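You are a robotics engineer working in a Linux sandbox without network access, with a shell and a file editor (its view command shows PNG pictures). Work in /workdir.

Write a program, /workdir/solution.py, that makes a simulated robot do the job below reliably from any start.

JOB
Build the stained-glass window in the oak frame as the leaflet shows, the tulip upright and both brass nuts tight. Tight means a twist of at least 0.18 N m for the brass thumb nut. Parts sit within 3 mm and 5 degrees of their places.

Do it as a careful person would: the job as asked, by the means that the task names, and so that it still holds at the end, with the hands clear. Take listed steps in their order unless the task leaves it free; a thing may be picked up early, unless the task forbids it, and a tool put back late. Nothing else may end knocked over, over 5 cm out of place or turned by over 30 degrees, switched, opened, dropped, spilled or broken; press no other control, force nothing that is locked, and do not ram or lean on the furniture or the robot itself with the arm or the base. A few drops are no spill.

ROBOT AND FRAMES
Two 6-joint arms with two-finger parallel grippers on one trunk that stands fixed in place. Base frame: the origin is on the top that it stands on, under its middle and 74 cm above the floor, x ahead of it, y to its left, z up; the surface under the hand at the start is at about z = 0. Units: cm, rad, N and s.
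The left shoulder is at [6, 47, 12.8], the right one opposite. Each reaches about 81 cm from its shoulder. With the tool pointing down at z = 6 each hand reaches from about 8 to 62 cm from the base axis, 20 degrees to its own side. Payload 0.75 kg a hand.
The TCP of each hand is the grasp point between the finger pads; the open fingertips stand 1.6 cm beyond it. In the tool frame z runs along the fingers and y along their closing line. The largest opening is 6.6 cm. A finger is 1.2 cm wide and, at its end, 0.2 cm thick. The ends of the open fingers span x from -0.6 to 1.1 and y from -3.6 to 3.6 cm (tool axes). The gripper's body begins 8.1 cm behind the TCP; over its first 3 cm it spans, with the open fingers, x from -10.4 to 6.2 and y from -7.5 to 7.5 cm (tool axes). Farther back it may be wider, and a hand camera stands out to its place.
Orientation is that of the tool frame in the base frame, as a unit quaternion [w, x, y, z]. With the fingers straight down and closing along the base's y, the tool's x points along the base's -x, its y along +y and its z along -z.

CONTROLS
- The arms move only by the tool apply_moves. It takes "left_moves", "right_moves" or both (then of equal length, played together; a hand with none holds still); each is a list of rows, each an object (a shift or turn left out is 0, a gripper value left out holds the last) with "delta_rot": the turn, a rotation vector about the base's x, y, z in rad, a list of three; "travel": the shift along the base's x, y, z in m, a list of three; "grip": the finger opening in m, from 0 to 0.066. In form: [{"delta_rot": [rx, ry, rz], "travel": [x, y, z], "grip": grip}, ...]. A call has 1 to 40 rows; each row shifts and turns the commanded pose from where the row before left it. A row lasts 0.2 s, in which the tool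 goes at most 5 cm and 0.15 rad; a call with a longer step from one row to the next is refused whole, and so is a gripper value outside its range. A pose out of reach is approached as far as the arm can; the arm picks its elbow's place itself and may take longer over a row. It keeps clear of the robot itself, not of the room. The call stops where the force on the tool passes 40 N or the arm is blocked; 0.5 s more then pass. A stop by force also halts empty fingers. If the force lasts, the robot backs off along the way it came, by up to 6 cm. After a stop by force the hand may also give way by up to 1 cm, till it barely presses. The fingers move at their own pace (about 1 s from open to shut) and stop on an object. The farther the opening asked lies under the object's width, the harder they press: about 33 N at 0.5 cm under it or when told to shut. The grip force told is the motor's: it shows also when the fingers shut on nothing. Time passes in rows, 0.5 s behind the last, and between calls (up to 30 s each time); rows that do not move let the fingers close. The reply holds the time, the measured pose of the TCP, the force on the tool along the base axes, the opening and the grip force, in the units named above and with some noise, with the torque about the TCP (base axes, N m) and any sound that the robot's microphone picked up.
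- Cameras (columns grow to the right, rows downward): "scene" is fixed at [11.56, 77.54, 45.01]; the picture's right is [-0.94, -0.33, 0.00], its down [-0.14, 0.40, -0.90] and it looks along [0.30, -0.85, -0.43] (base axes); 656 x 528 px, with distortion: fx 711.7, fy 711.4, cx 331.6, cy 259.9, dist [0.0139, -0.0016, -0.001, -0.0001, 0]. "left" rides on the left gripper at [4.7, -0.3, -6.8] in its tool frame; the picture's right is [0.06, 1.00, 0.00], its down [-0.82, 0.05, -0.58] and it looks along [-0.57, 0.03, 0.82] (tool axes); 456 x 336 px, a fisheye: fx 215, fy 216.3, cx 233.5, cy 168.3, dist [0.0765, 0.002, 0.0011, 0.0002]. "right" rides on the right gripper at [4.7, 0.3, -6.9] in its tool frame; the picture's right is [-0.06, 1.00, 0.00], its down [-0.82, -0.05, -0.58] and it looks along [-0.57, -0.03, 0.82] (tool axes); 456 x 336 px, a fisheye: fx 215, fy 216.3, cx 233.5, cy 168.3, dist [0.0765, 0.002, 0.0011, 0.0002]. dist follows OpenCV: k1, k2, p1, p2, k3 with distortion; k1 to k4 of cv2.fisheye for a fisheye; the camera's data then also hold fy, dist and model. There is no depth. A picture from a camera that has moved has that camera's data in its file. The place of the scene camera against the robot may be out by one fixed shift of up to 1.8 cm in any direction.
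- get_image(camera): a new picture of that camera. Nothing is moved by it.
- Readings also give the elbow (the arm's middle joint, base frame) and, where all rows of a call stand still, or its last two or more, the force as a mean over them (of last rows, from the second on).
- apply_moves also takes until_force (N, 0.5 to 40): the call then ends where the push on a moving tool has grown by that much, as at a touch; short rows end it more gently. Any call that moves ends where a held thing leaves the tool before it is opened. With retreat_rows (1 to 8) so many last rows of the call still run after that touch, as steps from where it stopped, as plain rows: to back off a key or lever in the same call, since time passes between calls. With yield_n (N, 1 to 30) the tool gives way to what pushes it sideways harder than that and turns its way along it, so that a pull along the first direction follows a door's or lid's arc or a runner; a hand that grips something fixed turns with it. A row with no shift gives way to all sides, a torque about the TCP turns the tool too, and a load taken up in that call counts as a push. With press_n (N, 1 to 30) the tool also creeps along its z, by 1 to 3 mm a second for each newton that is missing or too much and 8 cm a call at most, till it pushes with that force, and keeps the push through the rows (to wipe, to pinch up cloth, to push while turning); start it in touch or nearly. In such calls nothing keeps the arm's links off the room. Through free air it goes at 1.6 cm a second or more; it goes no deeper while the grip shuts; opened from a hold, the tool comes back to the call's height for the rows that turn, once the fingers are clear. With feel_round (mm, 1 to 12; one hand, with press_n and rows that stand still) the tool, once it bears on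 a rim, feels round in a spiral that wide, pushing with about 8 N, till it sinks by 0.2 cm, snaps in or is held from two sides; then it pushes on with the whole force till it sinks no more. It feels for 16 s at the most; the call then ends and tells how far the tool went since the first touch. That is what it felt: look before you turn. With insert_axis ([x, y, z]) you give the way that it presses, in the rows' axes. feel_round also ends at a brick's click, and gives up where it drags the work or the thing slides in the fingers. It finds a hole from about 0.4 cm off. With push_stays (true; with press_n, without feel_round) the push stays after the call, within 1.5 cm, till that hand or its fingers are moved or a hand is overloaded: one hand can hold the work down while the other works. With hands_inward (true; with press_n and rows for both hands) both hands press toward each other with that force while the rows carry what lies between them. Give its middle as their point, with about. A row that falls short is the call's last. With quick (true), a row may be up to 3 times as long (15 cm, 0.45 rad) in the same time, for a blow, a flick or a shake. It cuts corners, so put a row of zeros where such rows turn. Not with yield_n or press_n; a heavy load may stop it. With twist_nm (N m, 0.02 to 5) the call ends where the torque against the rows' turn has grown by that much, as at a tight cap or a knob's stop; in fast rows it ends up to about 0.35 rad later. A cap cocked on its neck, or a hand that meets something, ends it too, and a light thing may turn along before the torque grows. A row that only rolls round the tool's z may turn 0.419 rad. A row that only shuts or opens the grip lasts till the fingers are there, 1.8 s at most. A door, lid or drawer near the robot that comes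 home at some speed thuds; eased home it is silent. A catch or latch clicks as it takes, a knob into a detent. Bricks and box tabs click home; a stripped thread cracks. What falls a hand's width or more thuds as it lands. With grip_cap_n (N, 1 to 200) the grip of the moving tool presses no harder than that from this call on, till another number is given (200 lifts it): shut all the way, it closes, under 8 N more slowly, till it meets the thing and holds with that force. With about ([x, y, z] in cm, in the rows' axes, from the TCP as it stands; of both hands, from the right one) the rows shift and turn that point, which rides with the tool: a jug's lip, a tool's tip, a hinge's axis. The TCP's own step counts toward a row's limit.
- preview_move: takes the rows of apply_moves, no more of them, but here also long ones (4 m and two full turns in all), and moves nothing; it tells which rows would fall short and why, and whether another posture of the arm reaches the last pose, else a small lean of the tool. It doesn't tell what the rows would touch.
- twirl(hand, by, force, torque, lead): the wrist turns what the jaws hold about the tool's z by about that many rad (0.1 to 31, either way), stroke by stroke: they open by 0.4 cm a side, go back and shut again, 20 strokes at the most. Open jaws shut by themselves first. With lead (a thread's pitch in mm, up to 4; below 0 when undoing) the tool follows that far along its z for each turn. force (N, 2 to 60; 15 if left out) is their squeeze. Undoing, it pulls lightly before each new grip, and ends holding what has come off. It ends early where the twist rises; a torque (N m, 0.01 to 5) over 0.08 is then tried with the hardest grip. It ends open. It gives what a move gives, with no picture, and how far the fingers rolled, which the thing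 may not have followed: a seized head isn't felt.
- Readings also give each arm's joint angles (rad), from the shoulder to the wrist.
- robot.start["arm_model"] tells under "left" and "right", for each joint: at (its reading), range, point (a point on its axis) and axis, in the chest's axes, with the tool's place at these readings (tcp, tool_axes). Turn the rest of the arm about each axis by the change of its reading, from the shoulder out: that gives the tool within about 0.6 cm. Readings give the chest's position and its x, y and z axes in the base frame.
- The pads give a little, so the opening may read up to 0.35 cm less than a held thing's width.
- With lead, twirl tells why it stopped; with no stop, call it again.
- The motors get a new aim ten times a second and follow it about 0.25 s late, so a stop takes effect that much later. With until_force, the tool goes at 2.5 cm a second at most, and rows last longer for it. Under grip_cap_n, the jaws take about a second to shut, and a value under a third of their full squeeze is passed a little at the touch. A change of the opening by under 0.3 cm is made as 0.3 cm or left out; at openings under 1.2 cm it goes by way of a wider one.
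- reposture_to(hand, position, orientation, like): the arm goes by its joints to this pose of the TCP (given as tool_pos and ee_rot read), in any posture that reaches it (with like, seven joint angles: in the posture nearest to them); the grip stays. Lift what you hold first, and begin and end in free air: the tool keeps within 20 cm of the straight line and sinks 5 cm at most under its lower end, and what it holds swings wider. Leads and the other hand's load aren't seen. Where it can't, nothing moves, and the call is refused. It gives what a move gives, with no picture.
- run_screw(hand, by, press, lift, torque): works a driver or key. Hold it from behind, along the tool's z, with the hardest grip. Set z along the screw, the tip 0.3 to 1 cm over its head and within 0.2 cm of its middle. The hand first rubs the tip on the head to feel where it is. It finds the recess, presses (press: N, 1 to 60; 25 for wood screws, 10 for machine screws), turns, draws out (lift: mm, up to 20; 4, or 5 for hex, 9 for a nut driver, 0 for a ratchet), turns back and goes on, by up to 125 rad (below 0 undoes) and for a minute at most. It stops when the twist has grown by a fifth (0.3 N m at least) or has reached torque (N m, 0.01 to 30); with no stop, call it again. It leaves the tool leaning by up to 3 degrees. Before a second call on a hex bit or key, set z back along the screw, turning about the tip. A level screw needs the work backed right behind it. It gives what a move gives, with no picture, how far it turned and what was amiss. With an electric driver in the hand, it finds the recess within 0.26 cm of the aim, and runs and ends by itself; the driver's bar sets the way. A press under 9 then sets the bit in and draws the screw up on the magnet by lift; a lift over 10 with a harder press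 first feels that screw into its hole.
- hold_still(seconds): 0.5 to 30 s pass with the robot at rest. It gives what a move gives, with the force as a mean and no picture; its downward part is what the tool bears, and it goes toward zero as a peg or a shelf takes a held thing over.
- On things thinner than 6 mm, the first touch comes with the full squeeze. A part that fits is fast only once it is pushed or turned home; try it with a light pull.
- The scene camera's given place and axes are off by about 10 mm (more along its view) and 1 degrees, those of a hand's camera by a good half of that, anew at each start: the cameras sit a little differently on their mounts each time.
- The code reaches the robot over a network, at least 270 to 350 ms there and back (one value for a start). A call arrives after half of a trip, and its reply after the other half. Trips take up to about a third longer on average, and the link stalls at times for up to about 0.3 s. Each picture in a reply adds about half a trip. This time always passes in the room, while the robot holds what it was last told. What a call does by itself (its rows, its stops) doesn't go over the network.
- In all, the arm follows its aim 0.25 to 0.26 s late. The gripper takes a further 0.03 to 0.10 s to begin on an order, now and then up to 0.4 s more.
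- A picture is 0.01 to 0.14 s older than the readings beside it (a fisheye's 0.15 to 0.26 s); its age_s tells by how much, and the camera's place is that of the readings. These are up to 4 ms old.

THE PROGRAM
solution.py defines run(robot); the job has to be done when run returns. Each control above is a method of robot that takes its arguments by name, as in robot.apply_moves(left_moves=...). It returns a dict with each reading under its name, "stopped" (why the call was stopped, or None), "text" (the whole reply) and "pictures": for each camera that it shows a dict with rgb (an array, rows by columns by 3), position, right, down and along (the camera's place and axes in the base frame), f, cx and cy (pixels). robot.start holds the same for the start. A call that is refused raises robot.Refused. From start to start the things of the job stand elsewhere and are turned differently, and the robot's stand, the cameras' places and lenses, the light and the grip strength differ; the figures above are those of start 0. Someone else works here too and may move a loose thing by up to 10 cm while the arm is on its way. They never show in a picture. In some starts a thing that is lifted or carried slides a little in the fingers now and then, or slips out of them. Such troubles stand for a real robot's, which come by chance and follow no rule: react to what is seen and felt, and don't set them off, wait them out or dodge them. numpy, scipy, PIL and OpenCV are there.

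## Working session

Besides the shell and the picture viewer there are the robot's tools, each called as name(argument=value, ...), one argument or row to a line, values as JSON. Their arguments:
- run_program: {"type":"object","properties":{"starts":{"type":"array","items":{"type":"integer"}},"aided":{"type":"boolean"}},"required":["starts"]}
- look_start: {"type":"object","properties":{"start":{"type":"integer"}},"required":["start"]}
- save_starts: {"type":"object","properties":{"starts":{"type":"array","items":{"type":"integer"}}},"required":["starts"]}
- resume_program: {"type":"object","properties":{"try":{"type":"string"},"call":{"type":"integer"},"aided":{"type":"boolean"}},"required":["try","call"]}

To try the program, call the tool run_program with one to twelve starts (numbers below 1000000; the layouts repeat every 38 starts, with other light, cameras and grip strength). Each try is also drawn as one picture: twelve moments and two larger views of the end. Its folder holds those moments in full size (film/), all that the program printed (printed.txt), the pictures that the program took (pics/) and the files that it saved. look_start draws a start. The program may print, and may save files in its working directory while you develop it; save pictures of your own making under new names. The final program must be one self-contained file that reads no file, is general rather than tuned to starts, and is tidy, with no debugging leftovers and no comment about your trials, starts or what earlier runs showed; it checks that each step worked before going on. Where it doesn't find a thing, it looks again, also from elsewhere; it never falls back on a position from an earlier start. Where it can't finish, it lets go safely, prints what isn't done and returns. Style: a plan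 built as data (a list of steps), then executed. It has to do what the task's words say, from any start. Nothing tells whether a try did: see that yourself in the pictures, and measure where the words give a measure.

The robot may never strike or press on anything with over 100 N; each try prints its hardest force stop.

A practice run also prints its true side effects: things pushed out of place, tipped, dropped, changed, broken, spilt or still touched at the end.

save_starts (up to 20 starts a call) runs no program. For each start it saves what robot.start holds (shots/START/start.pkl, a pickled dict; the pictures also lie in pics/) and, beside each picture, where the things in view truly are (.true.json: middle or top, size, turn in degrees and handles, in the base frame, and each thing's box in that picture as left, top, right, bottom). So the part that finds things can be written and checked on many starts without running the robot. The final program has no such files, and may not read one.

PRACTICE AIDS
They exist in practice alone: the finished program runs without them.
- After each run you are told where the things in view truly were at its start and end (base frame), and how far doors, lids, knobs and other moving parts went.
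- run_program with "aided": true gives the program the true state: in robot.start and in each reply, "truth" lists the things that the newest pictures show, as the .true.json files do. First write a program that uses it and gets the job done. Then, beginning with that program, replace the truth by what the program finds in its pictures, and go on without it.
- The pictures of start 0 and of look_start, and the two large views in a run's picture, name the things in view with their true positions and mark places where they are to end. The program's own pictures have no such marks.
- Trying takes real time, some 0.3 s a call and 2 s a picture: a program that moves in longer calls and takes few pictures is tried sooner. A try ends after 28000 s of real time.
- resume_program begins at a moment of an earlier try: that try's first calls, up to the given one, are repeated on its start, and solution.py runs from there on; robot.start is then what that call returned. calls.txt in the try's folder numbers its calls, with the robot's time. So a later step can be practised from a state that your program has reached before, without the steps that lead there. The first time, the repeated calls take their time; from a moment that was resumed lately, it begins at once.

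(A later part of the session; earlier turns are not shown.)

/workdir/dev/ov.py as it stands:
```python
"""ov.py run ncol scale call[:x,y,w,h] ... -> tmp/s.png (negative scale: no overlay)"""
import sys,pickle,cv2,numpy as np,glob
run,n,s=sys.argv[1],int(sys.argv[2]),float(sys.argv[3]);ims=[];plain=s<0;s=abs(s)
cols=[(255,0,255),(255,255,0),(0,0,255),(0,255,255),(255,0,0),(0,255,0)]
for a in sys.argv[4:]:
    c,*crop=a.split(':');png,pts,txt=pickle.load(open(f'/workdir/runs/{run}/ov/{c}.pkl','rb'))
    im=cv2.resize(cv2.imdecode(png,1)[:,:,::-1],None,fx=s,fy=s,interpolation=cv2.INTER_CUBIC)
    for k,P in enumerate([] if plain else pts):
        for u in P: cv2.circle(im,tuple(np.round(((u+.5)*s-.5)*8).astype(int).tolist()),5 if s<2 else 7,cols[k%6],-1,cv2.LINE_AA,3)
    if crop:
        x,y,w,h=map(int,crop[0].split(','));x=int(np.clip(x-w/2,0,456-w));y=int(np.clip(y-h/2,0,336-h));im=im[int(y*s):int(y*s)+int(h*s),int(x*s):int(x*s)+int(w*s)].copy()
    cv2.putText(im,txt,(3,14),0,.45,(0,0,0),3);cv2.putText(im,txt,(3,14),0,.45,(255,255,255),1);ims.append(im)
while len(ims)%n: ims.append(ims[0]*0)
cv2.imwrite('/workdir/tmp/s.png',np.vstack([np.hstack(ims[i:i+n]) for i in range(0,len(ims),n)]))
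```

View /workdir/runs/021_start425/film.png

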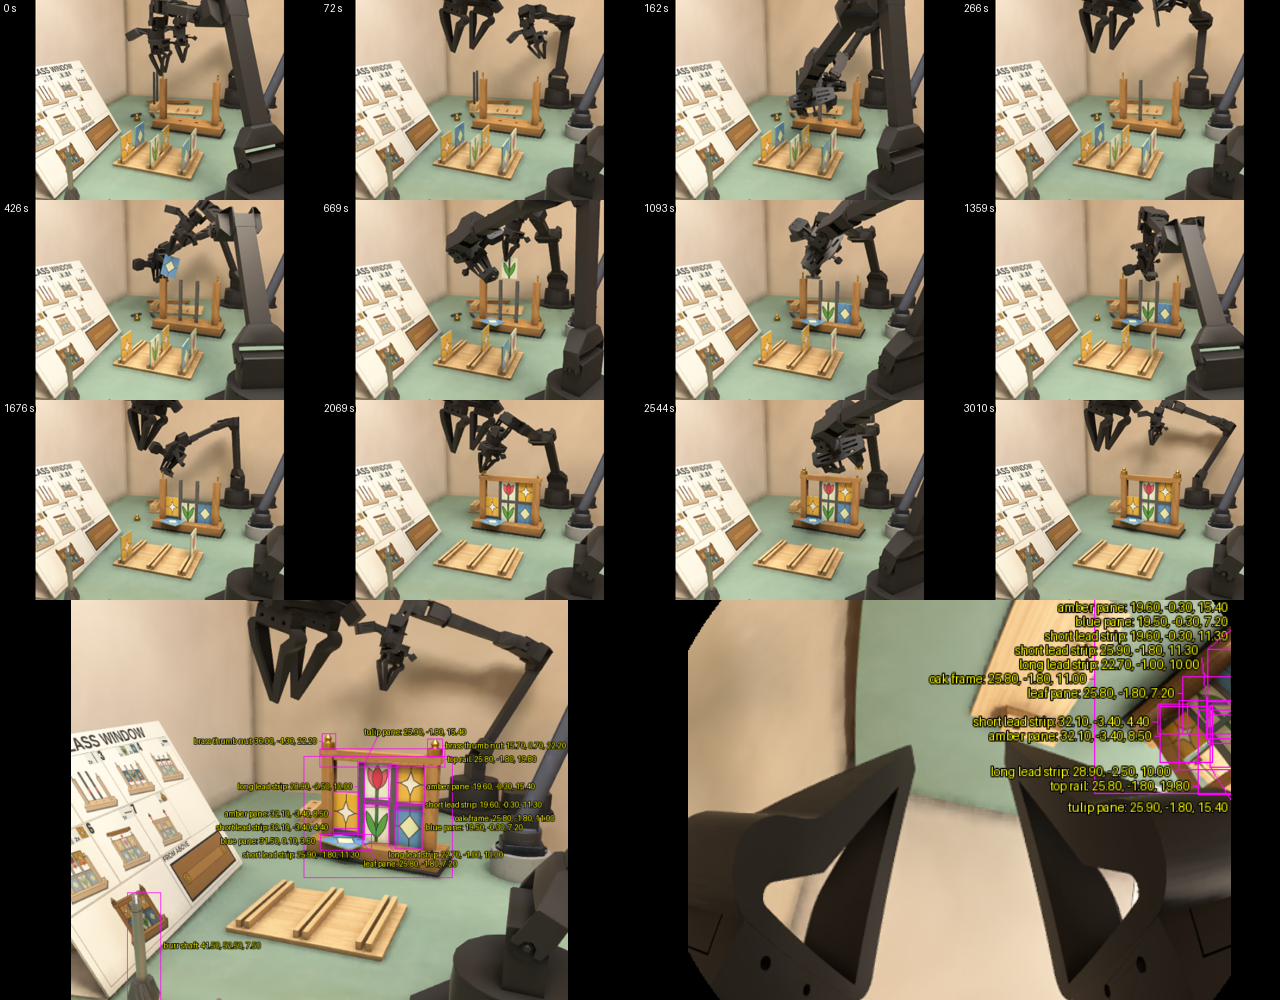

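```bash
cd /workdir && f=runs/021_start425/log.txt; awk '/^STEP 2/,/^STEP 4/' $f | cut -c1-170 | grep -v held-err | head -150
```

```text
STEP 2 blue pane
CK 131 2 t=377 cpu=36
  pic 131 r  oa0.80 lo0.74 lo0.84
  reach 132 blue pane [38.08 20.42  4.6 ] left w 0.4 open 2.4 cost 15.35 askew [0. 0. 0.] misses 0
  pic 136 l  pa0.79 bl0.79
  pic 138 l  pa0.82 bl0.56
  shut 140 0.29 lean 40 [-0.05  0.   -0.02 -0.   -0.01 -0.  ]
  hold 142 0.29 [ 0.05  0.   -0.02  0.   -0.01 -0.  ]
CK 142 (2, 'held') t=411 cpu=39
  pic 142 l  bl0.43 bl0.34
 over 143 release 6.5 lean 41 frame-err [-0.01 -0.38]
  see 145 right True 15.59 [-0.39  0.89  0.22]
  hold 146 0.29 [  1.57  -0.    -1.29 115.09  -0.   137.19]
  pic 146 l  bl0.24 bl0.29
  pic 147 r  oa0.59 oa0.58 lo0.67 lo0.54 bl0.36 bl0.40
    at 148 0.06 [-0.05 -0.06] z [17.02 17.01] F [-0.17 -3.57  4.51]
  hold 149 0.29 [  1.57  -0.    -1.29 115.09  -0.   137.19]
  pic 149 l  bl0.21 bl0.25
   aim 0 [0. 0.]
  pic 150 r  oa0.56 oa0.58 lo0.67 lo0.55 bl0.22 bl0.42
    at 151 -0.11 [-0.07 -0.09] z [17.17 17.1 ] F [ 0.25 -8.14 12.32]
    at 152 -0.14 [-0.03 -0.03] z [17.15 17.07] F [-0.39 -6.34 14.48]
    at 153 -0.02 [0.04 0.03] z [17.11 17.03] F [-1.2  -5.76 16.92]
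    at 154 0.0 [0.41 0.39] z [17.04 16.88] F [-2.69 -5.51 24.74]
    at 155 0.09 [0.59 0.55] z [16.97 16.87] F [-5.98  7.39 14.95]
   aim 1 [0. 0.]
    at 156 1.02 [0.48 0.4 ] z [16.67 16.74] F [-3.83 -6.74 19.68]
    at 157 0.91 [0.72 0.56] z [16.61 16.61] F [-5.85 -6.2  20.56]
    at 158 -2.15 [-2.32 -1.96] z [14.03 14.21] F [ 1.03 -1.57  2.47]
    at 159 -0.38 [-0.38 -0.35] z [14.79 14.88] F [ 1.73 -3.44  0.9 ]
    at 160 -0.48 [-0.39 -0.33] z [14.47 14.48] F [  4.46 -10.84   3.95]
    at 161 -0.49 [-0.27 -0.19] z [14.14 14.14] F [ 4.34 -8.5   2.91]
    at 162 -0.58 [-0.5  -0.42] z [12.3  12.28] F [ 2.91 -5.72  6.09]
    at 163 -0.52 [-0.36 -0.27] z [10.34 10.32] F [ 3.63 -3.62  3.7 ]
    at 164 -0.21 [0.02 0.01] z [8.08 8.06] F [1.03 3.47 4.21]
    at 165 -0.2 [0.12 0.17] z [6.91 6.86] F [ 0.4   4.53 11.87]
    TRUTH 168 blue pane [31.3  1.4  3.6] -118.0 90
  pic 168 l 
   try blue  [-6.44  0.    3.36] 0.05
   try blue  [-6.44  0.    3.96] 0.09
   try blue  [-6.44  0.    4.56] 0.30
   try blue  [-6.44  0.    5.16] 0.20
   try blue  [-6.44  0.    5.76] 0.37
   try blue  [-6.44  0.    6.36] 0.26
   try blue  [-6.44  0.    6.96] 0.23
   try blue  [-6.44  0.    7.56] 0.08
   try blue  [-6.44  0.    8.16] 0.11
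   try blue  [-6.44  0.    8.76] 0.30
   try blue  [-6.44  0.    9.36] 0.32
   try blue  [-6.44  0.    9.96] 0.30
  pic 169 r  oa0.61 oa0.61 lo0.66 lo0.55 bl0.07 bl0.12 bl0.30 bl0.27 bl0.48 bl0.42 bl0.34 bl0.11 bl0.15
  see 172 right True 17.07 [-0.2   0.93  0.29]
   try blue  [-6.44  0.    3.36] 0.31
   try blue  [-6.44  0.    3.96] 0.11
   try blue  [-6.44  0.    4.56] 0.21
   try blue  [-6.44  0.    5.16] 0.18
   try blue  [-6.44  0.    5.76] 0.44
   try blue  [-6.44  0.    6.36] 0.36
   try blue  [-6.44  0.    6.96] 0.24
   try blue  [-6.44  0.    7.56] 0.10
   try blue  [-6.44  0.    8.16] 0.14
   try blue  [-6.44  0.    8.76] 0.33
   try blue  [-6.44  0.    9.36] 0.31
   try blue  [-6.44  0.    9.96] 0.30
  pic 173 r  oa0.75 lo0.77 lo0.64 bl0.57 bl0.73 bl0.75 bl0.49 bl0.40 bl0.42
  see 174 right True 15.38 [0.39 0.91 0.11]
   try blue  [-6.44  0.    3.36] 0.19
   try blue  [-6.44  0.    3.96] 0.22
   try blue  [-6.44  0.    4.56] 0.24
   try blue  [-6.44  0.    5.16] 0.21
   try blue  [-6.44  0.    5.76] 0.33
   try blue  [-6.44  0.    6.36] 0.30
   try blue  [-6.44  0.    6.96] 0.24
   try blue  [-6.44  0.    7.56] 0.11
   try blue  [-6.44  0.    8.16] 0.28
   try blue  [-6.44  0.    8.76] 0.31
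   try blue  [-6.44  0.    9.36] 0.28
   try blue  [-6.44  0.    9.96] 0.29
  pic 175 r  oa0.77 lo0.76 lo0.82 bl0.27 bl0.30 bl0.20 bl0.36 bl0.32 bl0.42 bl0.34 bl0.26 bl0.32
  see 177 right True 16.41 [-0.22  0.69  0.69]
   try blue  [-6.44  0.    3.36] 0.40
   try blue  [-6.44  0.    3.96] 0.30
   try blue  [-6.44  0.    4.56] 0.39
   try blue  [-6.44  0.    5.16] 0.13
   try blue  [-6.44  0.    5.76] 0.23
   try blue  [-6.44  0.    6.36] 0.27
   try blue  [-6.44  0.    6.96] 0.23
   try blue  [-6.44  0.    7.56] 0.21
   try blue  [-6.44  0.    8.16] 0.30
   try blue  [-6.44  0.    8.76] 0.33
   try blue  [-6.44  0.    9.36] 0.29
   try blue  [-6.44  0.    9.96] 0.29
 located 178 [-0.   -0.03  0.01  0.28  0.19  0.27]
STEP 3 leaf pane
CK 178 3 t=514 cpu=48
  pic 178 r  oa0.62 oa0.63 lo0.59 lo0.56 bl0.53 bl0.53 bl0.45 bl0.16 bl0.28 bl0.31 bl0.28 bl0.26 bl0.24
  reach 180 leaf pane [30.78 29.98  4.6 ] left w 0.4 open 2.4 cost 15.51 askew [0. 0. 0.] misses 0
  pic 184 l  pa0.77 le0.88
  pic 186 l  pa0.81 le0.79
  shut 188 0.29 lean 20 [-0.11  0.    0.02  0.    0.15  0.  ]
  hold 190 0.29 [-0.08 -0.   -0.05  0.   -0.15  0.  ]
 HANDOVER 190
  pic 190 l  le0.45 le0.45
  hold 193 0.29 [-0.1   0.01 -0.07 -0.62 -1.04  0.23]
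  reach 193 leaf pane [21.76 -9.47 22.47] right w 0.4 open 2.4 cost 27.05 askew [0. 0. 0.] misses 0
  pic 193 l  le0.73
  pic 197 r  le0.67
  pic 199 r  le0.79
  shut 201 0.29 lean 29 [0.03 0.   0.14 0.   0.19 0.  ]
  hold 204 0.29 [ 0.15  0.02 -0.03  0.06 -1.47 -0.6 ]
 HANDOVER 204
  pic 204 r  le0.68 le0.69
  hold 207 0.29 [ 0.16  0.03 -0.04  0.11 -1.38 -0.45]
  reach 207 leaf pane [33.58 -7.16 31.78] left w 0.4 open 2.4 cost 21.76 askew [0. 0. 0.] misses 0
  pic 207 r  le0.54 le0.55
  pic 211 l  le0.67
  pic 213 l  le0.57
  shut 215 0.29 lean 77 [ 0.03 -0.    0.18 -0.   -0.31 -0.  ]
  hold 218 0.29 [ 0.03 -0.01 -0.19 -0.06  0.91 -0.1 ]
 HANDOVER 218
  pic 218 l  le0.68 le0.69
  hold 221 0.29 [ 0.03 -0.01 -0.18  0.03  0.8  -0.12]
  reach 221 leaf pane [35.91 -5.52 31.83] right w 0.4 open 2.4 cost 15.76 askew [0. 0. 0.] misses 0
  pic 221 l  le0.72
  pic 225 r  le0.65
  pic 227 r  le0.69
  shut 229 0.29 lean 38 [ 0.07 -0.    0.13 -0.   -0.1   0.  ]
  hold 232 0.29 [ 0.13 -0.01 -0.11  0.2  -0.84  0.34]
CK 232 (3, 'held') t=647 cpu=53
  pic 232 r  le0.68 le0.52
 over 234 release 3.5 lean 19 frame-err [-0.05 -0.41]
  see 236 left True 18.96 [-0.31 -0.92  0.25]
  hold 237 0.29 [ 0.12 -0.02 -0.07 -0.07 -1.61  0.29]
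  pic 237 r  le0.69 le0.72
  pic 238 l  oa0.82 lo0.70 lo0.85 le0.59 le0.63
    at 239 0.04 [0.04 0.  ] z [16.55 16.54] F [ 5.04 16.    7.07]
  hold 240 0.29 [ 0.13 -0.02 -0.1  -0.15 -1.06  0.24]
  pic 240 r  le0.71 le0.71
   aim 0 [0. 0.]
  pic 241 l  oa0.82 lo0.69 lo0.82 le0.59 le0.61
    at 242 -0.03 [-0.01 -0.01] z [16.34 16.36] F [ 4.77 15.76  6.75]
    at 243 0.05 [0.   0.02] z [15.25 15.24] F [ 4.84 15.33  6.1 ]
    at 244 0.03 [0.02 0.01] z [14.79 14.78] F [ 4.51 14.35  5.21]
    at 245 0.0 [0.03 0.05] z [12.95 12.94] F [ 4.53 14.59  4.99]
    at 246 -0.0 [0.04 0.05] z [11.02 11.  ] F [ 3.77 13.37  3.94]
    at 247 0.06 [-0.02 -0.04] z [9.24 9.23] F [ 3.57 12.21  2.79]
    at 248 0.06 [-0.08 -0.06] z [7.23 7.25] F [ 3.86 12.7   2.38]
    at 249 0.04 [0.05 0.06] z [5.21 5.22] F [ 3.9  12.34  1.64]
    at 250 0.04 [-0.08 -0.07] z [3.74 3.75] F [0.2  1.79 2.35]
    TRUTH 253 leaf pane [25.8 -0.9  7.2] -10.0 0
```

```bash
cd /workdir && python3 dev/ov.py 021_start425 3 1.2 142 146 147 150 173 177; grep -n "held-err 14[0-9]\|held-err 150\|TRUTH 1[45]" runs/021_start425/log.txt
```

```text
140:    held-err 142 [ 0.11 -1.16  1.49] tilt 12 0
146:    held-err 146 [-0.95 -0.62  1.36] tilt 14 0
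149:    held-err 147 [-0.95 -0.62  1.36] tilt 14 0
152:    held-err 149 [-0.98 -0.6   1.38] tilt 13 0
155:    held-err 150 [-0.98 -0.6   1.38] tilt 13 0Traceback (most recent call last):
  File "/workdir/dev/ov.py", line 6, in <module>
    c,*crop=a.split(':');png,pts,txt=pickle.load(open(f'/workdir/runs/{run}/ov/{c}.pkl','rb'))
                                                 ~~~~^^^^^^^^^^^^^^^^^^^^^^^^^^^^^^^^^^^^^^^^
FileNotFoundError: [Errno 2] No such file or directory: '/workdir/runs/021_start425/ov/177.pkl'
```

View /workdir/tmp/s.png

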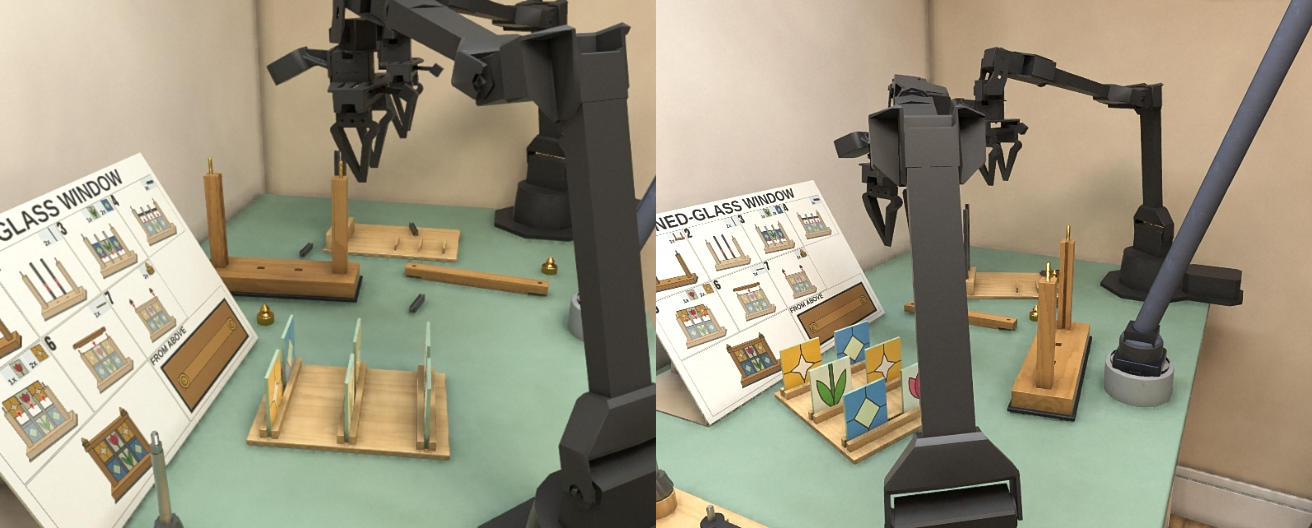

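```bash
cd /workdir && python3 dev/ov.py 021_start425 3 1.2 142 146 147 150 173 178
```

```text
(no output)
```

View /workdir/tmp/s.png

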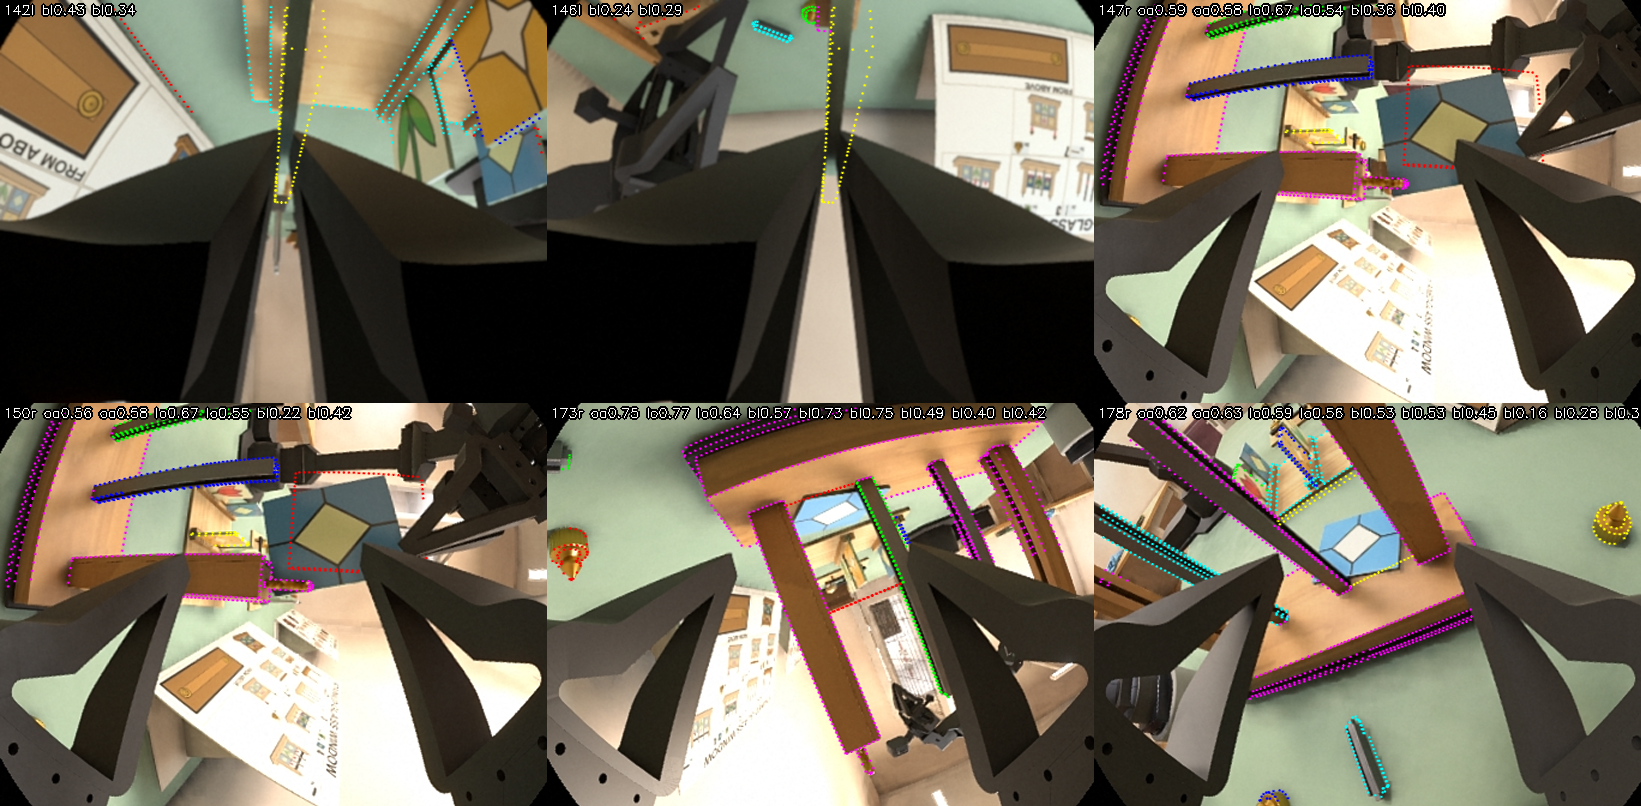

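```bash
cd /workdir && f=runs/021_start432/log.txt; awk '/^STEP 0/,/^STEP 2/' $f | cut -c1-170 | head -130
```

```text
STEP 0 long strip
CK 25 0 t=75 cpu=21
  reach 25 long strip [ 43.61 -42.05  10.  ] right w 1.2 open 3.2 cost 3.82 askew [0. 0. 0.] misses 0
  pic 25 r  oa0.85 st0.74 pa0.78 to0.84 sh0.79
  pic 29 r  st0.00 lo0.97
  pic 31 r  st0.00 lo0.95
  shut 33 1.15 lean 70 [-0.   -0.1  -0.16 -0.31  0.    0.  ]
    held-err 35 [-0.09 -0.26 -0.16] tilt 0 0
  hold 35 1.15 [ 0.11  0.01 -0.1   0.51  0.73  0.51]
CK 35 (0, 'held') t=118 cpu=24
  pic 35 r  lo0.83
 over 37 release 0.0 lean 71 frame-err [-0.13  0.07]
  see 38 left True 29.14 [0.57 0.61 0.55]
    held-err 39 [-0.02 -0.03 -0.09] tilt 1 1
   SLIDE 0.25
  hold 39 1.15 [ 0.14  0.01 -0.13  0.72  2.22  0.78]
  pic 39 r  lo0.76 lo0.77
    held-err 40 [ 0.11 -0.19 -0.12] tilt 1 1
  pic 40 l  oa0.64 oa0.64 lo0.63 lo0.62
    at 41 -0.1 [0.02 0.02] z [3.31 3.3 ] F [ 1.03 -0.31  1.36]
    held-err 42 [-0.22  0.06 -0.  ] tilt 0 0
   SLIDE 0.5
  hold 42 1.15 [-0.03  0.01 -0.26  0.85  0.77  0.73]
  pic 42 r  lo0.77 lo0.76
    held-err 43 [-0.18  0.02  0.32] tilt 0 1
   aim 0 [0. 0.]
  pic 43 l  oa0.64 oa0.65 lo0.63 lo0.66
    at 44 0.13 [0.06 0.06] z [2.99 2.99] F [ 1.52 -1.14  3.91]
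    at 45 0.1 [-0.02 -0.03] z [3.   2.99] F [ 1.03 -1.41  6.25]
    at 46 0.07 [-0. -0.] z [2.97 2.98] F [ 1.57 -1.38  5.55]
    at 47 0.29 [0.73 0.72] z [2.93 2.94] F [-0.38 -1.52 22.18]
    at 48 -0.14 [-0.02 -0.02] z [3.07 3.07] F [-0.61  0.65 -5.38]
   aim 1 [0. 0.]
    at 49 -0.01 [0.14 0.14] z [2.94 2.93] F [ 1.85 -1.04  3.92]
    at 50 0.09 [-0.02 -0.03] z [2.95 2.95] F [ 1.33 -0.96  4.22]
    at 51 -0.0 [-0.17 -0.17] z [2.96 2.96] F [ 1.16 -1.36  4.15]
    at 52 -0.01 [0.08 0.08] z [2.96 2.96] F [ 1.37 -1.    2.9 ]
    at 53 0.21 [0.74 0.73] z [2.92 2.91] F [-1.13 -1.56 20.81]
    at 54 -0.05 [0.09 0.09] z [3.12 3.11] F [-0.07  0.84 -5.68]
   aim 2 [0. 0.]
    at 55 0.04 [-0.04 -0.04] z [3.05 3.06] F [ 1.21 -0.49  1.82]
    at 56 0.2 [0.71 0.7 ] z [2.85 2.84] F [ 0.02 -0.9  17.75]
    at 57 -0.09 [-0.01 -0.02] z [3.2  3.19] F [-0.03  0.57 -5.37]
   aim 3 [0. 0.]
    at 58 0.04 [-0.06 -0.06] z [2.99 2.99] F [ 1.17 -0.4   2.  ]
    at 59 0.11 [0.5  0.49] z [2.75 2.75] F [-0.65  0.07 15.56]
    at 60 -0.17 [0.08 0.08] z [3.22 3.21] F [ 0.35  0.9  -5.26]
  see 62 left True 35.33 [ 0.9  -0.15  0.41]
    at 63 0.21 [-0.15 -0.15] z [3.3  3.31] F [ 1.   -0.09  1.48]
    held-err 64 [-0.92  0.75  0.11] tilt 11 0
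   SLIDE 1.0
  hold 64 1.15 [-0.73 -0.   -0.13  0.92 13.5   1.17]
  pic 64 r  lo0.68 lo0.80 lo0.78
    held-err 65 [-0.12 -0.05  0.76] tilt 11 13
   aim 4 [0. 0.]
  pic 65 l  oa0.67 oa0.67 lo0.55 lo0.54
    at 66 0.07 [0.16 0.15] z [3.26 3.26] F [ 0.56 -1.5  10.35]
    at 67 0.18 [0.18 0.18] z [3.24 3.24] F [ 0.92 -0.47 15.09]
    at 68 -0.14 [0.21 0.21] z [3.18 3.16] F [-0.45 -0.56 18.35]
    at 69 0.1 [0.2  0.21] z [3.14 3.15] F [-0.98  0.39 21.11]
    at 70 0.13 [0.16 0.16] z [2.09 2.1 ] F [-1.5   0.33 21.3 ]
    at 71 0.12 [0.15 0.14] z [1.56 1.57] F [-1.03  0.15 21.82]
    at 72 0.11 [0.12 0.12] z [0.39 0.4 ] F [-0.88  0.36 21.38]
    TRUTH 75 long lead strip [  5.3 -15.2   2.6] 47.0 104
  pic 75 l 
   try long  [-3.22  0.    0.8 ] 0.17
  pic 76 r  oa0.86 lo0.18
  see 79 right True 17.19 [ 0.12 -0.98  0.18]
   try long  [-3.22  0.    0.8 ] 0.21
  pic 80 r  oa0.89 lo0.22
  see 81 right True 15.4 [-0.16 -0.98  0.15]
   try long  [-3.22  0.    0.8 ] 0.20
  pic 82 r  oa0.78 lo0.21
  see 83 right True 17.45 [ 0.58 -0.39  0.72]
   try long  [-3.22  0.    0.8 ] 0.20
TROUBLE 84 the long strip is not seen in its place
CK 84 (0, 'trouble') t=249 cpu=30
 SEARCH 84 long strip [ 12.04 -21.74  10.  ]
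  pic 84 r  oa0.83
  see 85 right True 26.72 [-0.02 -0.07  1.  ]
  pic 86 r 
  see 87 right True 26.47 [0.02 0.01 1.  ]
    TRUTH 88 star washer [35.5 38.   2. ] -90.0 0
   try oak f [ 14.41 -19.56  -0.  ] 0.79
   try long  [ 11.84 -21.16   0.45] 0.59
 found 88 [  5.27 -15.15   0.5 ] [-0.01  1.   -0.02]
  reach 88 long strip [ 43.55 -47.93  10.  ] right w 1.2 open 3.2 cost 4.49 askew [0. 0. 0.] misses 0
  pic 88 r  oa0.87 lo0.82
  pic 92 r  st0.85 lo0.84
  pic 94 r  st0.85 lo0.75
  shut 96 1.15 lean 15 [-0.    0.01  0.03 -0.1   0.    0.  ]
    held-err 98 [-0.37 -0.22  0.01] tilt 0 0
  hold 98 1.15 [-0.09 -0.01  0.08 -0.13  0.31  0.21]
CK 98 (0, 'held') t=281 cpu=33
  pic 98 r  lo0.73
 over 99 release 0.0 lean 14 frame-err [-0.18  0.06]
  see 100 left True 30.25 [0.94 0.19 0.28]
    held-err 101 [-0.17  0.22 -0.14] tilt 1 0
  hold 101 1.15 [   0.99   -0.01    0.41   46.34   -0.14 -172.69]
  pic 101 r  lo0.78
    held-err 102 [-0.13  0.17 -0.08] tilt 1 1
  pic 102 l  oa0.73 lo0.63 lo0.63
    at 103 0.11 [-0.06 -0.08] z [3. 3.] F [ 0.84 -0.03  2.08]
    held-err 104 [-0.12  0.07 -0.19] tilt 1 0
  hold 104 1.15 [   1.02   -0.01    0.37   46.61   -0.05 -172.62]
  pic 104 r  lo0.76
    held-err 105 [-0.12  0.07 -0.24] tilt 1 0
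   aim 0 [0. 0.]
  pic 105 l  oa0.75 lo0.55 lo0.57
    at 106 -0.05 [-0.02 -0.02] z [2.81 2.81] F [0.69 0.82 1.89]
    at 107 -0.04 [-0.09 -0.09] z [1.86 1.85] F [ 0.5  -0.18  2.28]
    at 108 -0.04 [-0.04 -0.04] z [1.4 1.4] F [2.02 2.28 2.13]
    at 109 -0.07 [0.06 0.06] z [0.4 0.4] F [ 0.34 -0.7   1.99]
    TRUTH 112 long lead strip [ 12.1 -21.8  10. ] -137.0 0
  pic 112 l 
   try long  [-3.22  0.    0.8 ] 0.59
 located 113 [-0.01 -0.    0.    0.   -0.   -0.31]
STEP 1 long strip
CK 113 1 t=314 cpu=35
TROUBLE 113 no hand can bring the long strip to its place
CK 113 (1, 'trouble') t=314 cpu=35
 SEARCH 113 long strip [  5.28 -15.12   0.52]
  pic 113 r  oa0.81 lo0.83
  see 116 right True 30.61 [ 0.11 -0.15  0.98]
  pic 117 r 
  see 118 right True 27.11 [ 0.12 -0.11  0.99]
   try oak f [ 14.33 -19.44   0.  ] 0.82
   try strip [ 33.19 -47.22  -0.  ] 0.71
   try pane  [34.39  5.96 -0.  ] 0.75
   try long  [ 12.   -21.4    0.45] 0.58
```

```bash
cd /workdir && f=runs/021_start423/log.txt; awk '/^STEP 1 /,/^STEP 2/' $f | cut -c1-150 | head -230
```

```text
STEP 1 long strip
CK 57 1 t=186 cpu=30
  pic 57 r  oa0.84 lo0.92
  reach 59 long strip [ 45.93 -33.81  10.  ] right w 0.9 open 2.9 cost 4.57 askew [0. 0. 0.] misses 0
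  pic 63 r  st0.86 lo0.80
  pic 65 r  st0.86 lo0.83
  shut 67 0.84 lean 29 [ 0.11 -0.   -0.05  0.   -0.26  0.  ]
    held-err 69 [-1.23 -0.4  -0.  ] tilt 1 1
   SLIDE 0.75
  hold 69 0.84 [-0.09 -0.02  0.08 -0.02  1.15  1.79]
CK 69 (1, 'held') t=220 cpu=31
  pic 69 r  lo0.77 lo0.77
 over 71 release 0.0 lean 31 frame-err [-0.45 -0.22]
  see 72 left True 21.31 [ 0.8  -0.5   0.34]
    held-err 73 [-0.24 -0.25 -0.07] tilt 1 1
   SLIDE 1.0
  hold 73 0.84 [-0.49 -0.03 -0.64 -0.11  1.38  1.73]
  pic 73 r  lo0.61 lo0.55 lo0.52
    held-err 74 [-0.25 -0.31  0.75] tilt 1 1
  pic 74 l  oa0.62 oa0.62 lo0.51 lo0.53 lo0.61
    at 75 0.49 [0.06 0.05] z [3.41 3.43] F [ 4.38  5.28 10.26]
    held-err 76 [-0.42 -0.13  0.85] tilt 1 1
  hold 76 0.84 [-0.4  -0.03 -0.7  -0.17  1.49  1.74]
  pic 76 r  lo0.57 lo0.55
    held-err 77 [-0.43 -0.18  0.84] tilt 1 1
   aim 0 [0. 0.]
  pic 77 l  oa0.64 oa0.65 lo0.50 lo0.53 lo0.58
    at 78 0.3 [-0.05 -0.05] z [3.28 3.29] F [2.33 2.42 8.15]
    at 79 -0.04 [0.05 0.05] z [3.3 3.3] F [ 0.54 -0.5   7.71]
    at 80 0.75 [-0.03 -0.02] z [3.23 3.26] F [ 0.49  0.94 13.46]
    at 81 0.16 [0.14 0.15] z [3.24 3.25] F [-4.93 -5.18  0.49]
   aim 1 [0. 0.]
    at 82 0.16 [-0.29 -0.3 ] z [3.22 3.23] F [ 2.79  3.03 10.59]
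    at 83 0.07 [-0.18 -0.18] z [3.18 3.18] F [ 4.12  4.47 13.03]
    at 84 0.19 [0.   0.01] z [3.1 3.1] F [ 3.07  4.01 12.2 ]
    at 85 0.09 [0.19 0.19] z [3.02 3.02] F [ 3.76  4.18 11.43]
    at 86 0.57 [0.07 0.07] z [2.94 2.96] F [ 3.51  5.58 17.26]
    at 87 -0.2 [0.25 0.25] z [3.01 3.  ] F [-4.21 -4.98  0.52]
   aim 2 [0. 0.]
    at 88 0.02 [-0.08 -0.08] z [2.91 2.91] F [ 4.63  6.39 11.33]
    at 89 -0.02 [0.01 0.01] z [2.75 2.75] F [4.36 5.37 9.63]
    at 90 0.59 [0.03 0.05] z [2.65 2.67] F [ 2.76  4.53 12.96]
    at 91 -0.65 [0.29 0.29] z [2.54 2.51] F [-5.79 -7.37 -4.2 ]
   aim 3 [0. 0.]
    at 92 -0.17 [-0.01 -0.01] z [2.56 2.55] F [1.2  1.23 2.81]
    at 93 -0.05 [-0.03 -0.04] z [2.76 2.75] F [1.01 1.57 1.51]
    at 94 0.31 [-0.21 -0.21] z [2.53 2.54] F [6.6  8.1  5.82]
    at 95 0.03 [-0.07 -0.07] z [3.61 3.61] F [-4.64 -5.92 -3.77]
  see 97 left True 21.97 [0.56 0.59 0.58]
    at 98 0.01 [0.13 0.13] z [3.06 3.06] F [0.84 1.08 1.22]
    held-err 99 [-0.39  2.02  0.17] tilt 17 0
   SLIDE -1.25
  hold 99 0.84 [ 0.79  0.    0.88  0.66 18.78  1.77]
  pic 99 r  lo0.48 lo0.57 lo0.67
    held-err 100 [0.03 3.61 1.41] tilt 0 17
    held-err 100 [-0.47 -0.69 -1.49] tilt 17 17
   aim 4 [0. 0.]
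  pic 100 l  oa0.71 oa0.71 lo0.66 lo0.56 lo0.55
    at 101 -0.09 [-0.22 -0.22] z [2.96 2.95] F [0.86 0.74 1.84]
    at 102 0.05 [0.11 0.12] z [2.85 2.85] F [1.51 0.52 1.57]
    at 103 0.07 [-0.09 -0.09] z [2.78 2.78] F [1.23 1.08 1.72]
    at 104 -0.1 [0.13 0.14] z [3.17 3.17] F [1.12 0.64 1.66]
    at 105 0.2 [0.03 0.03] z [1.96 1.97] F [0.6  0.31 1.68]
    at 106 0.21 [-0.08 -0.09] z [1.36 1.37] F [0.63 0.85 1.82]
    at 107 0.72 [-0.26 -0.27] z [0.98 1.01] F [2.71 2.38 8.14]
    at 108 0.06 [-0.04 -0.05] z [3.71 3.71] F [ 0.74  0.84 -5.02]
TROUBLE 108 the long strip jams
CK 108 (1, 'trouble') t=329 cpu=35
CK 108 (1, 'held') t=329 cpu=35
 over 110 release 0.0 lean 48 frame-err [-0.47 -0.23]
  see 111 left True 24.69 [0.72 0.41 0.55]
    held-err 112 [-0.34 -0.1  -1.62] tilt 1 0
  hold 112 0.84 [ 0.73 -0.    0.85  0.71 18.29  2.01]
  pic 112 r  lo0.47 lo0.45
    held-err 113 [-0.36 -0.09 -1.55] tilt 1 0
   SLIDE 1.5
  pic 113 l  oa0.77 lo0.65 lo0.42 lo0.45 lo0.52
    at 114 0.09 [-0.01 -0.01] z [3.5  3.51] F [1.04 0.4  1.79]
    held-err 115 [-0.39 -0.16  0.  ] tilt 0 0
  hold 115 0.84 [-0.35 -0.02 -0.14  0.68 18.46  2.  ]
  pic 115 r  lo0.70 lo0.68
    held-err 116 [-0.39 -0.17  0.  ] tilt 1 0
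   aim 0 [0. 0.]
  pic 116 l  oa0.76 lo0.63 lo0.52 lo0.54
    at 117 -0.05 [-0.11 -0.12] z [3.02 3.02] F [0.86 0.4  1.79]
    at 118 0.31 [0.15 0.16] z [2.93 2.94] F [0.67 0.86 1.73]
    at 119 -0.06 [-0.08 -0.07] z [2.96 2.96] F [-0.17  0.4   1.17]
    at 120 -0.03 [0.08 0.07] z [2.82 2.82] F [0.67 1.02 1.67]
    at 121 0.41 [-0.17 -0.19] z [2.6  2.62] F [1.74 0.91 7.07]
    at 122 -0.09 [0.04 0.03] z [3.08 3.07] F [ 0.13  0.51 -5.27]
   aim 1 [0. 0.]
    at 123 -0.07 [0.04 0.04] z [3.12 3.12] F [1.08 1.02 2.02]
    at 124 0.18 [-0.08 -0.08] z [2.97 2.97] F [0.57 0.42 1.45]
    at 125 0.02 [-0.03 -0.03] z [2.99 2.99] F [0.75 0.81 1.74]
    at 126 0.59 [-0.08 -0.1 ] z [2.57 2.59] F [3.25 2.81 9.23]
    at 127 -0.04 [0.12 0.11] z [3.03 3.03] F [ 0.62  1.31 -5.46]
   aim 2 [0. 0.]
    at 128 0.09 [-0.03 -0.02] z [3.22 3.22] F [0.91 0.33 1.67]
    at 129 -0.05 [-0.21 -0.22] z [2.77 2.77] F [0.57 0.79 1.81]
    at 130 0.06 [0.19 0.19] z [2.76 2.76] F [1.91 1.06 1.62]
    at 131 0.15 [0.1  0.11] z [3.14 3.14] F [0.49 0.42 1.49]
    at 132 0.36 [-0.04 -0.05] z [2.56 2.57] F [1.92 1.49 7.87]
    at 133 -0.23 [0.03 0.04] z [3.05 3.04] F [ 0.4   1.03 -5.39]
   aim 3 [0. 0.]
    at 134 0.08 [-0.1 -0.1] z [3.17 3.17] F [0.89 0.57 2.  ]
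    at 135 0.05 [-0.06 -0.06] z [2.79 2.79] F [1.29 1.12 1.45]
    at 136 0.54 [-0.11 -0.12] z [2.53 2.56] F [2.87 2.19 7.64]
    at 137 -0.08 [0.09 0.09] z [2.98 2.97] F [ 0.6   1.07 -5.38]
  see 139 left True 24.15 [ 0.61 -0.46  0.64]
    at 140 0.05 [0.21 0.22] z [3.53 3.54] F [0.83 0.81 1.9 ]
    held-err 141 [-0.39  0.49 -0.03] tilt 6 0
  hold 141 0.84 [-0.11 -0.02 -0.44  0.51 21.57  2.03]
  pic 141 r  lo0.48 lo0.62
    held-err 142 [-0.46 -0.32  0.02] tilt 6 3
   aim 4 [0. 0.]
  pic 142 l  oa0.76 lo0.56 lo0.52 lo0.55
    at 143 0.01 [-0.11 -0.11] z [2.93 2.93] F [1.11 0.96 1.61]
    at 144 0.11 [-0.1 -0.1] z [3.02 3.03] F [0.97 0.95 1.56]
    at 145 0.02 [-0.18 -0.18] z [2.97 2.98] F [1.03 0.55 1.91]
    at 146 -0.0 [0.17 0.17] z [2.85 2.84] F [-1.77 -1.6   0.02]
    at 147 0.35 [-0.15 -0.15] z [2.5  2.52] F [1.61 0.72 5.93]
    at 148 -0.22 [0.02 0.03] z [3.14 3.14] F [ 0.72  0.99 -5.15]
   aim 5 [0. 0.]
    at 149 0.19 [-0.16 -0.17] z [3.1  3.11] F [0.84 0.84 1.87]
    at 150 -0.05 [0.19 0.19] z [2.93 2.93] F [0.97 0.45 1.6 ]
    at 151 -0.04 [-0.09 -0.08] z [3.02 3.01] F [1.2  0.76 2.  ]
    at 152 -0.01 [-0.03 -0.03] z [2.61 2.61] F [0.34 0.82 0.9 ]
    at 153 0.35 [-0.12 -0.13] z [2.5  2.52] F [1.18 0.12 5.57]
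    at 154 -0.03 [0.03 0.03] z [3.18 3.18] F [ 0.75  0.76 -5.6 ]
   aim 6 [0. 0.]
    at 155 0.11 [-0.03 -0.04] z [3.17 3.18] F [0.71 0.7  2.03]
    at 156 0.18 [0.04 0.05] z [3.02 3.03] F [0.23 0.82 1.02]
    at 157 -0.05 [-0.17 -0.18] z [2.91 2.91] F [1.45 0.86 1.63]
    at 158 -0.05 [0.07 0.07] z [2.9 2.9] F [0.71 0.55 1.59]
    at 159 0.36 [-0. -0.] z [2.47 2.48] F [1.89 1.56 6.89]
    at 160 -0.09 [0.17 0.18] z [3.05 3.04] F [ 0.67  1.11 -5.41]
   aim 7 [0. 0.]
    at 161 0.07 [-0.19 -0.2 ] z [3.18 3.18] F [0.8  0.52 2.01]
    at 162 0.03 [-0.01 -0.01] z [3.01 3.01] F [0.67 0.6  2.03]
    at 163 0.27 [-0.06 -0.06] z [2.45 2.47] F [-0.44 -1.01  5.57]
    at 164 -0.22 [0.09 0.09] z [3.05 3.04] F [ 0.31  0.9  -5.3 ]
  see 166 left True 23.34 [0.22 0.61 0.76]
    at 167 0.23 [-0.1 -0.1] z [3.49 3.5 ] F [1.21 0.27 1.84]
    held-err 168 [-0.43 -0.03 -0.08] tilt 3 0
  hold 168 0.84 [-0.26 -0.02 -0.29  0.68 22.94  2.  ]
  pic 168 r  lo0.63 lo0.63
    held-err 169 [-0.34 -0.03 -0.05] tilt 3 0
   aim 8 [0. 0.]
  pic 169 l  oa0.67 oa0.68 lo0.68 lo0.69 lo0.86
    at 170 -0.0 [-0.07 -0.07] z [2.95 2.95] F [0.24 0.24 1.62]
    at 171 0.39 [-0.16 -0.17] z [2.43 2.44] F [2.79 1.11 7.39]
    at 172 -0.12 [0.17 0.17] z [2.89 2.88] F [ 0.38  0.79 -5.55]
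   aim 9 [0. 0.]
    at 173 0.19 [-0.1 -0.1] z [3.24 3.25] F [0.74 0.47 1.71]
    at 174 -0.09 [0.05 0.06] z [2.84 2.83] F [-1.29 -1.47 -0.31]
    at 175 0.14 [-0.06 -0.06] z [3.04 3.05] F [0.8  0.27 1.63]
    at 176 -0.05 [-0.03 -0.02] z [2.9 2.9] F [ 0.46 -0.16  1.23]
    at 177 0.3 [-0.04 -0.04] z [2.43 2.45] F [2.37 1.38 6.05]
    at 178 -0.16 [-0.05 -0.06] z [3.12 3.12] F [ 0.37  1.18 -5.48]
   aim 10 [0. 0.]
    at 179 0.09 [0.1 0.1] z [3.26 3.26] F [0.96 0.32 1.62]
    at 180 0.12 [-0.02 -0.01] z [2.98 2.99] F [1.08 0.52 1.61]
    at 181 0.08 [-0. -0.] z [2.87 2.87] F [0.88 0.77 1.67]
    at 182 -0.07 [0.02 0.02] z [2.73 2.72] F [-1.25 -1.54 -0.27]
    at 183 0.26 [0.02 0.02] z [2.4  2.41] F [0.97 0.47 4.51]
    at 184 0.04 [0.18 0.19] z [3.14 3.15] F [ 0.64  0.85 -5.41]
   aim 11 [0. 0.]
    at 185 -0.05 [-0.2 -0.2] z [3.23 3.23] F [0.78 0.16 2.01]
    at 186 0.05 [-0.04 -0.04] z [2.98 2.98] F [1.09 0.48 1.76]
    at 187 0.24 [-0.13 -0.14] z [2.43 2.44] F [1.67 0.75 5.87]
    at 188 -0.16 [0.02 0.02] z [3.04 3.03] F [ 0.86  0.85 -5.66]
  see 190 left True 25.34 [ 0.84 -0.4   0.36]
    at 191 0.07 [0.06 0.06] z [3.44 3.45] F [0.84 0.72 1.54]
    held-err 192 [-0.4   0.12 -0.25] tilt 2 0
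   SLIDE -1.25
  hold 192 0.84 [ 0.61 -0.    0.89  0.76 26.49  2.03]
  pic 192 r  lo0.31 lo0.46 lo0.41
    held-err 193 [-0.39  0.22 -1.4 ] tilt 2 0
   SLIDE 1.5
   aim 12 [0. 0.]
  pic 193 l  oa0.71 oa0.72 lo0.66 lo0.51 lo0.54 lo0.52
    at 194 0.08 [-0.12 -0.12] z [3.17 3.17] F [1.08 0.4  3.84]
    at 195 0.11 [-0.07 -0.07] z [3.16 3.17] F [1.79 0.48 5.62]
    at 196 0.11 [-0.16 -0.16] z [3.15 3.16] F [2.26 1.02 6.44]
    at 197 0.17 [0.01 0.  ] z [3.14 3.14] F [-0.75 -1.3   5.86]
    at 198 0.65 [-0.06 -0.06] z [3.09 3.12] F [ 3.02  1.91 13.31]
    at 199 -0.15 [0.24 0.25] z [3.15 3.14] F [ 0.57  1.3  -2.88]
   aim 13 [0. 0.]
    at 200 0.03 [-0.22 -0.23] z [3.11 3.11] F [1.69 0.   5.71]
    at 201 0.19 [-0.01 -0.01] z [3.11 3.12] F [2.13 0.68 6.9 ]
    at 202 0.15 [0.06 0.06] z [3.07 3.08] F [ 1.44 -0.04  7.46]
    at 203 0.11 [0.06 0.06] z [2.98 2.98] F [1.51 0.35 7.39]
    at 204 0.76 [0.05 0.05] z [2.93 2.96] F [ 1.89  2.21 12.68]
    at 205 -0.13 [0.46 0.48] z [2.9  2.89] F [-0.81 -0.05 -3.01]
   aim 14 [0. 0.]
    at 206 -0.04 [-0.32 -0.33] z [2.83 2.83] F [2.78 1.68 5.82]
    at 207 -0.07 [0.03 0.03] z [2.78 2.77] F [1.26 0.2  3.92]
    at 208 0.49 [0.03 0.04] z [2.72 2.74] F [1.33 1.47 8.67]
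    at 209 -0.35 [0.22 0.23] z [2.67 2.66] F [ 0.04  0.83 -5.2 ]
   aim 15 [0. 0.]
    at 210 0.03 [ 0. -0.] z [2.89 2.89] F [0.95 0.   1.63]
    at 211 0.41 [0.06 0.06] z [2.68 2.7 ] F [1.56 1.29 6.17]
    at 212 -0.02 [0.22 0.21] z [3.25 3.25] F [ 0.56  1.28 -5.6 ]
  see 214 left True 20.34 [0.47 0.7  0.53]
    at 215 0.08 [-0.15 -0.15] z [3.44 3.44] F [1.23 0.49 1.82]
    held-err 216 [-0.25  1.88  0.14] tilt 15 0
  hold 216 0.84 [-1.13 -0.01 -0.16  1.11 27.33  1.47]
  pic 216 r  lo0.38 lo0.44
    held-err 217 [-0.25  1.88  0.24] tilt 15 0
   aim 16 [0. 0.]
  pic 217 l  oa0.61 oa0.60 lo0.61 lo0.08 lo0.75
    at 218 0.02 [-0.09 -0.09] z [2.92 2.91] F [0.76 0.66 1.59]
    at 219 0.01 [0.05 0.05] z [2.9  2.91] F [0.4  0.75 1.32]
    at 220 0.33 [-0.1 -0.1] z [2.57 2.59] F [ 0.02 -0.7   5.93]
    at 221 -0.14 [0.09 0.09] z [3.01 3.01] F [ 1.2   0.14 -5.55]
   aim 17 [0. 0.]
    at 222 0.23 [-0.01 -0.01] z [3.22 3.23] F [0.52 0.72 1.68]
    at 223 0.03 [-0.11 -0.11] z [3. 3.] F [0.88 0.33 1.44]
    at 224 -0.08 [0.08 0.09] z [2.94 2.94] F [0.54 0.23 1.79]
    at 225 0.09 [0.03 0.02] z [2.84 2.84] F [0.68 0.29 1.98]
    at 226 0.29 [-0.1  -0.11] z [2.57 2.59] F [-0.11  0.09  5.15]
    at 227 -0.13 [0.08 0.08] z [3.11 3.11] F [ 1.42  0.15 -5.21]
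   aim 18 [0. 0.]
    at 228 0.2 [-0.06 -0.06] z [3.1  3.11] F [0.36 0.72 1.8 ]
    at 229 -0.05 [-0.08 -0.08] z [2.97 2.97] F [0.4  0.24 1.55]
    at 230 -0.0 [0.14 0.14] z [2.96 2.96] F [0.85 0.15 1.32]
    at 231 0.02 [-0.18 -0.18] z [2.95 2.96] F [0.6  0.73 1.48]
    at 232 0.33 [-0.04 -0.05] z [2.56 2.58] F [1.6  0.68 6.24]
    at 233 -0.2 [0.34 0.34] z [3.06 3.05] F [ 1.45  0.24 -5.12]
   aim 19 [0. 0.]
```

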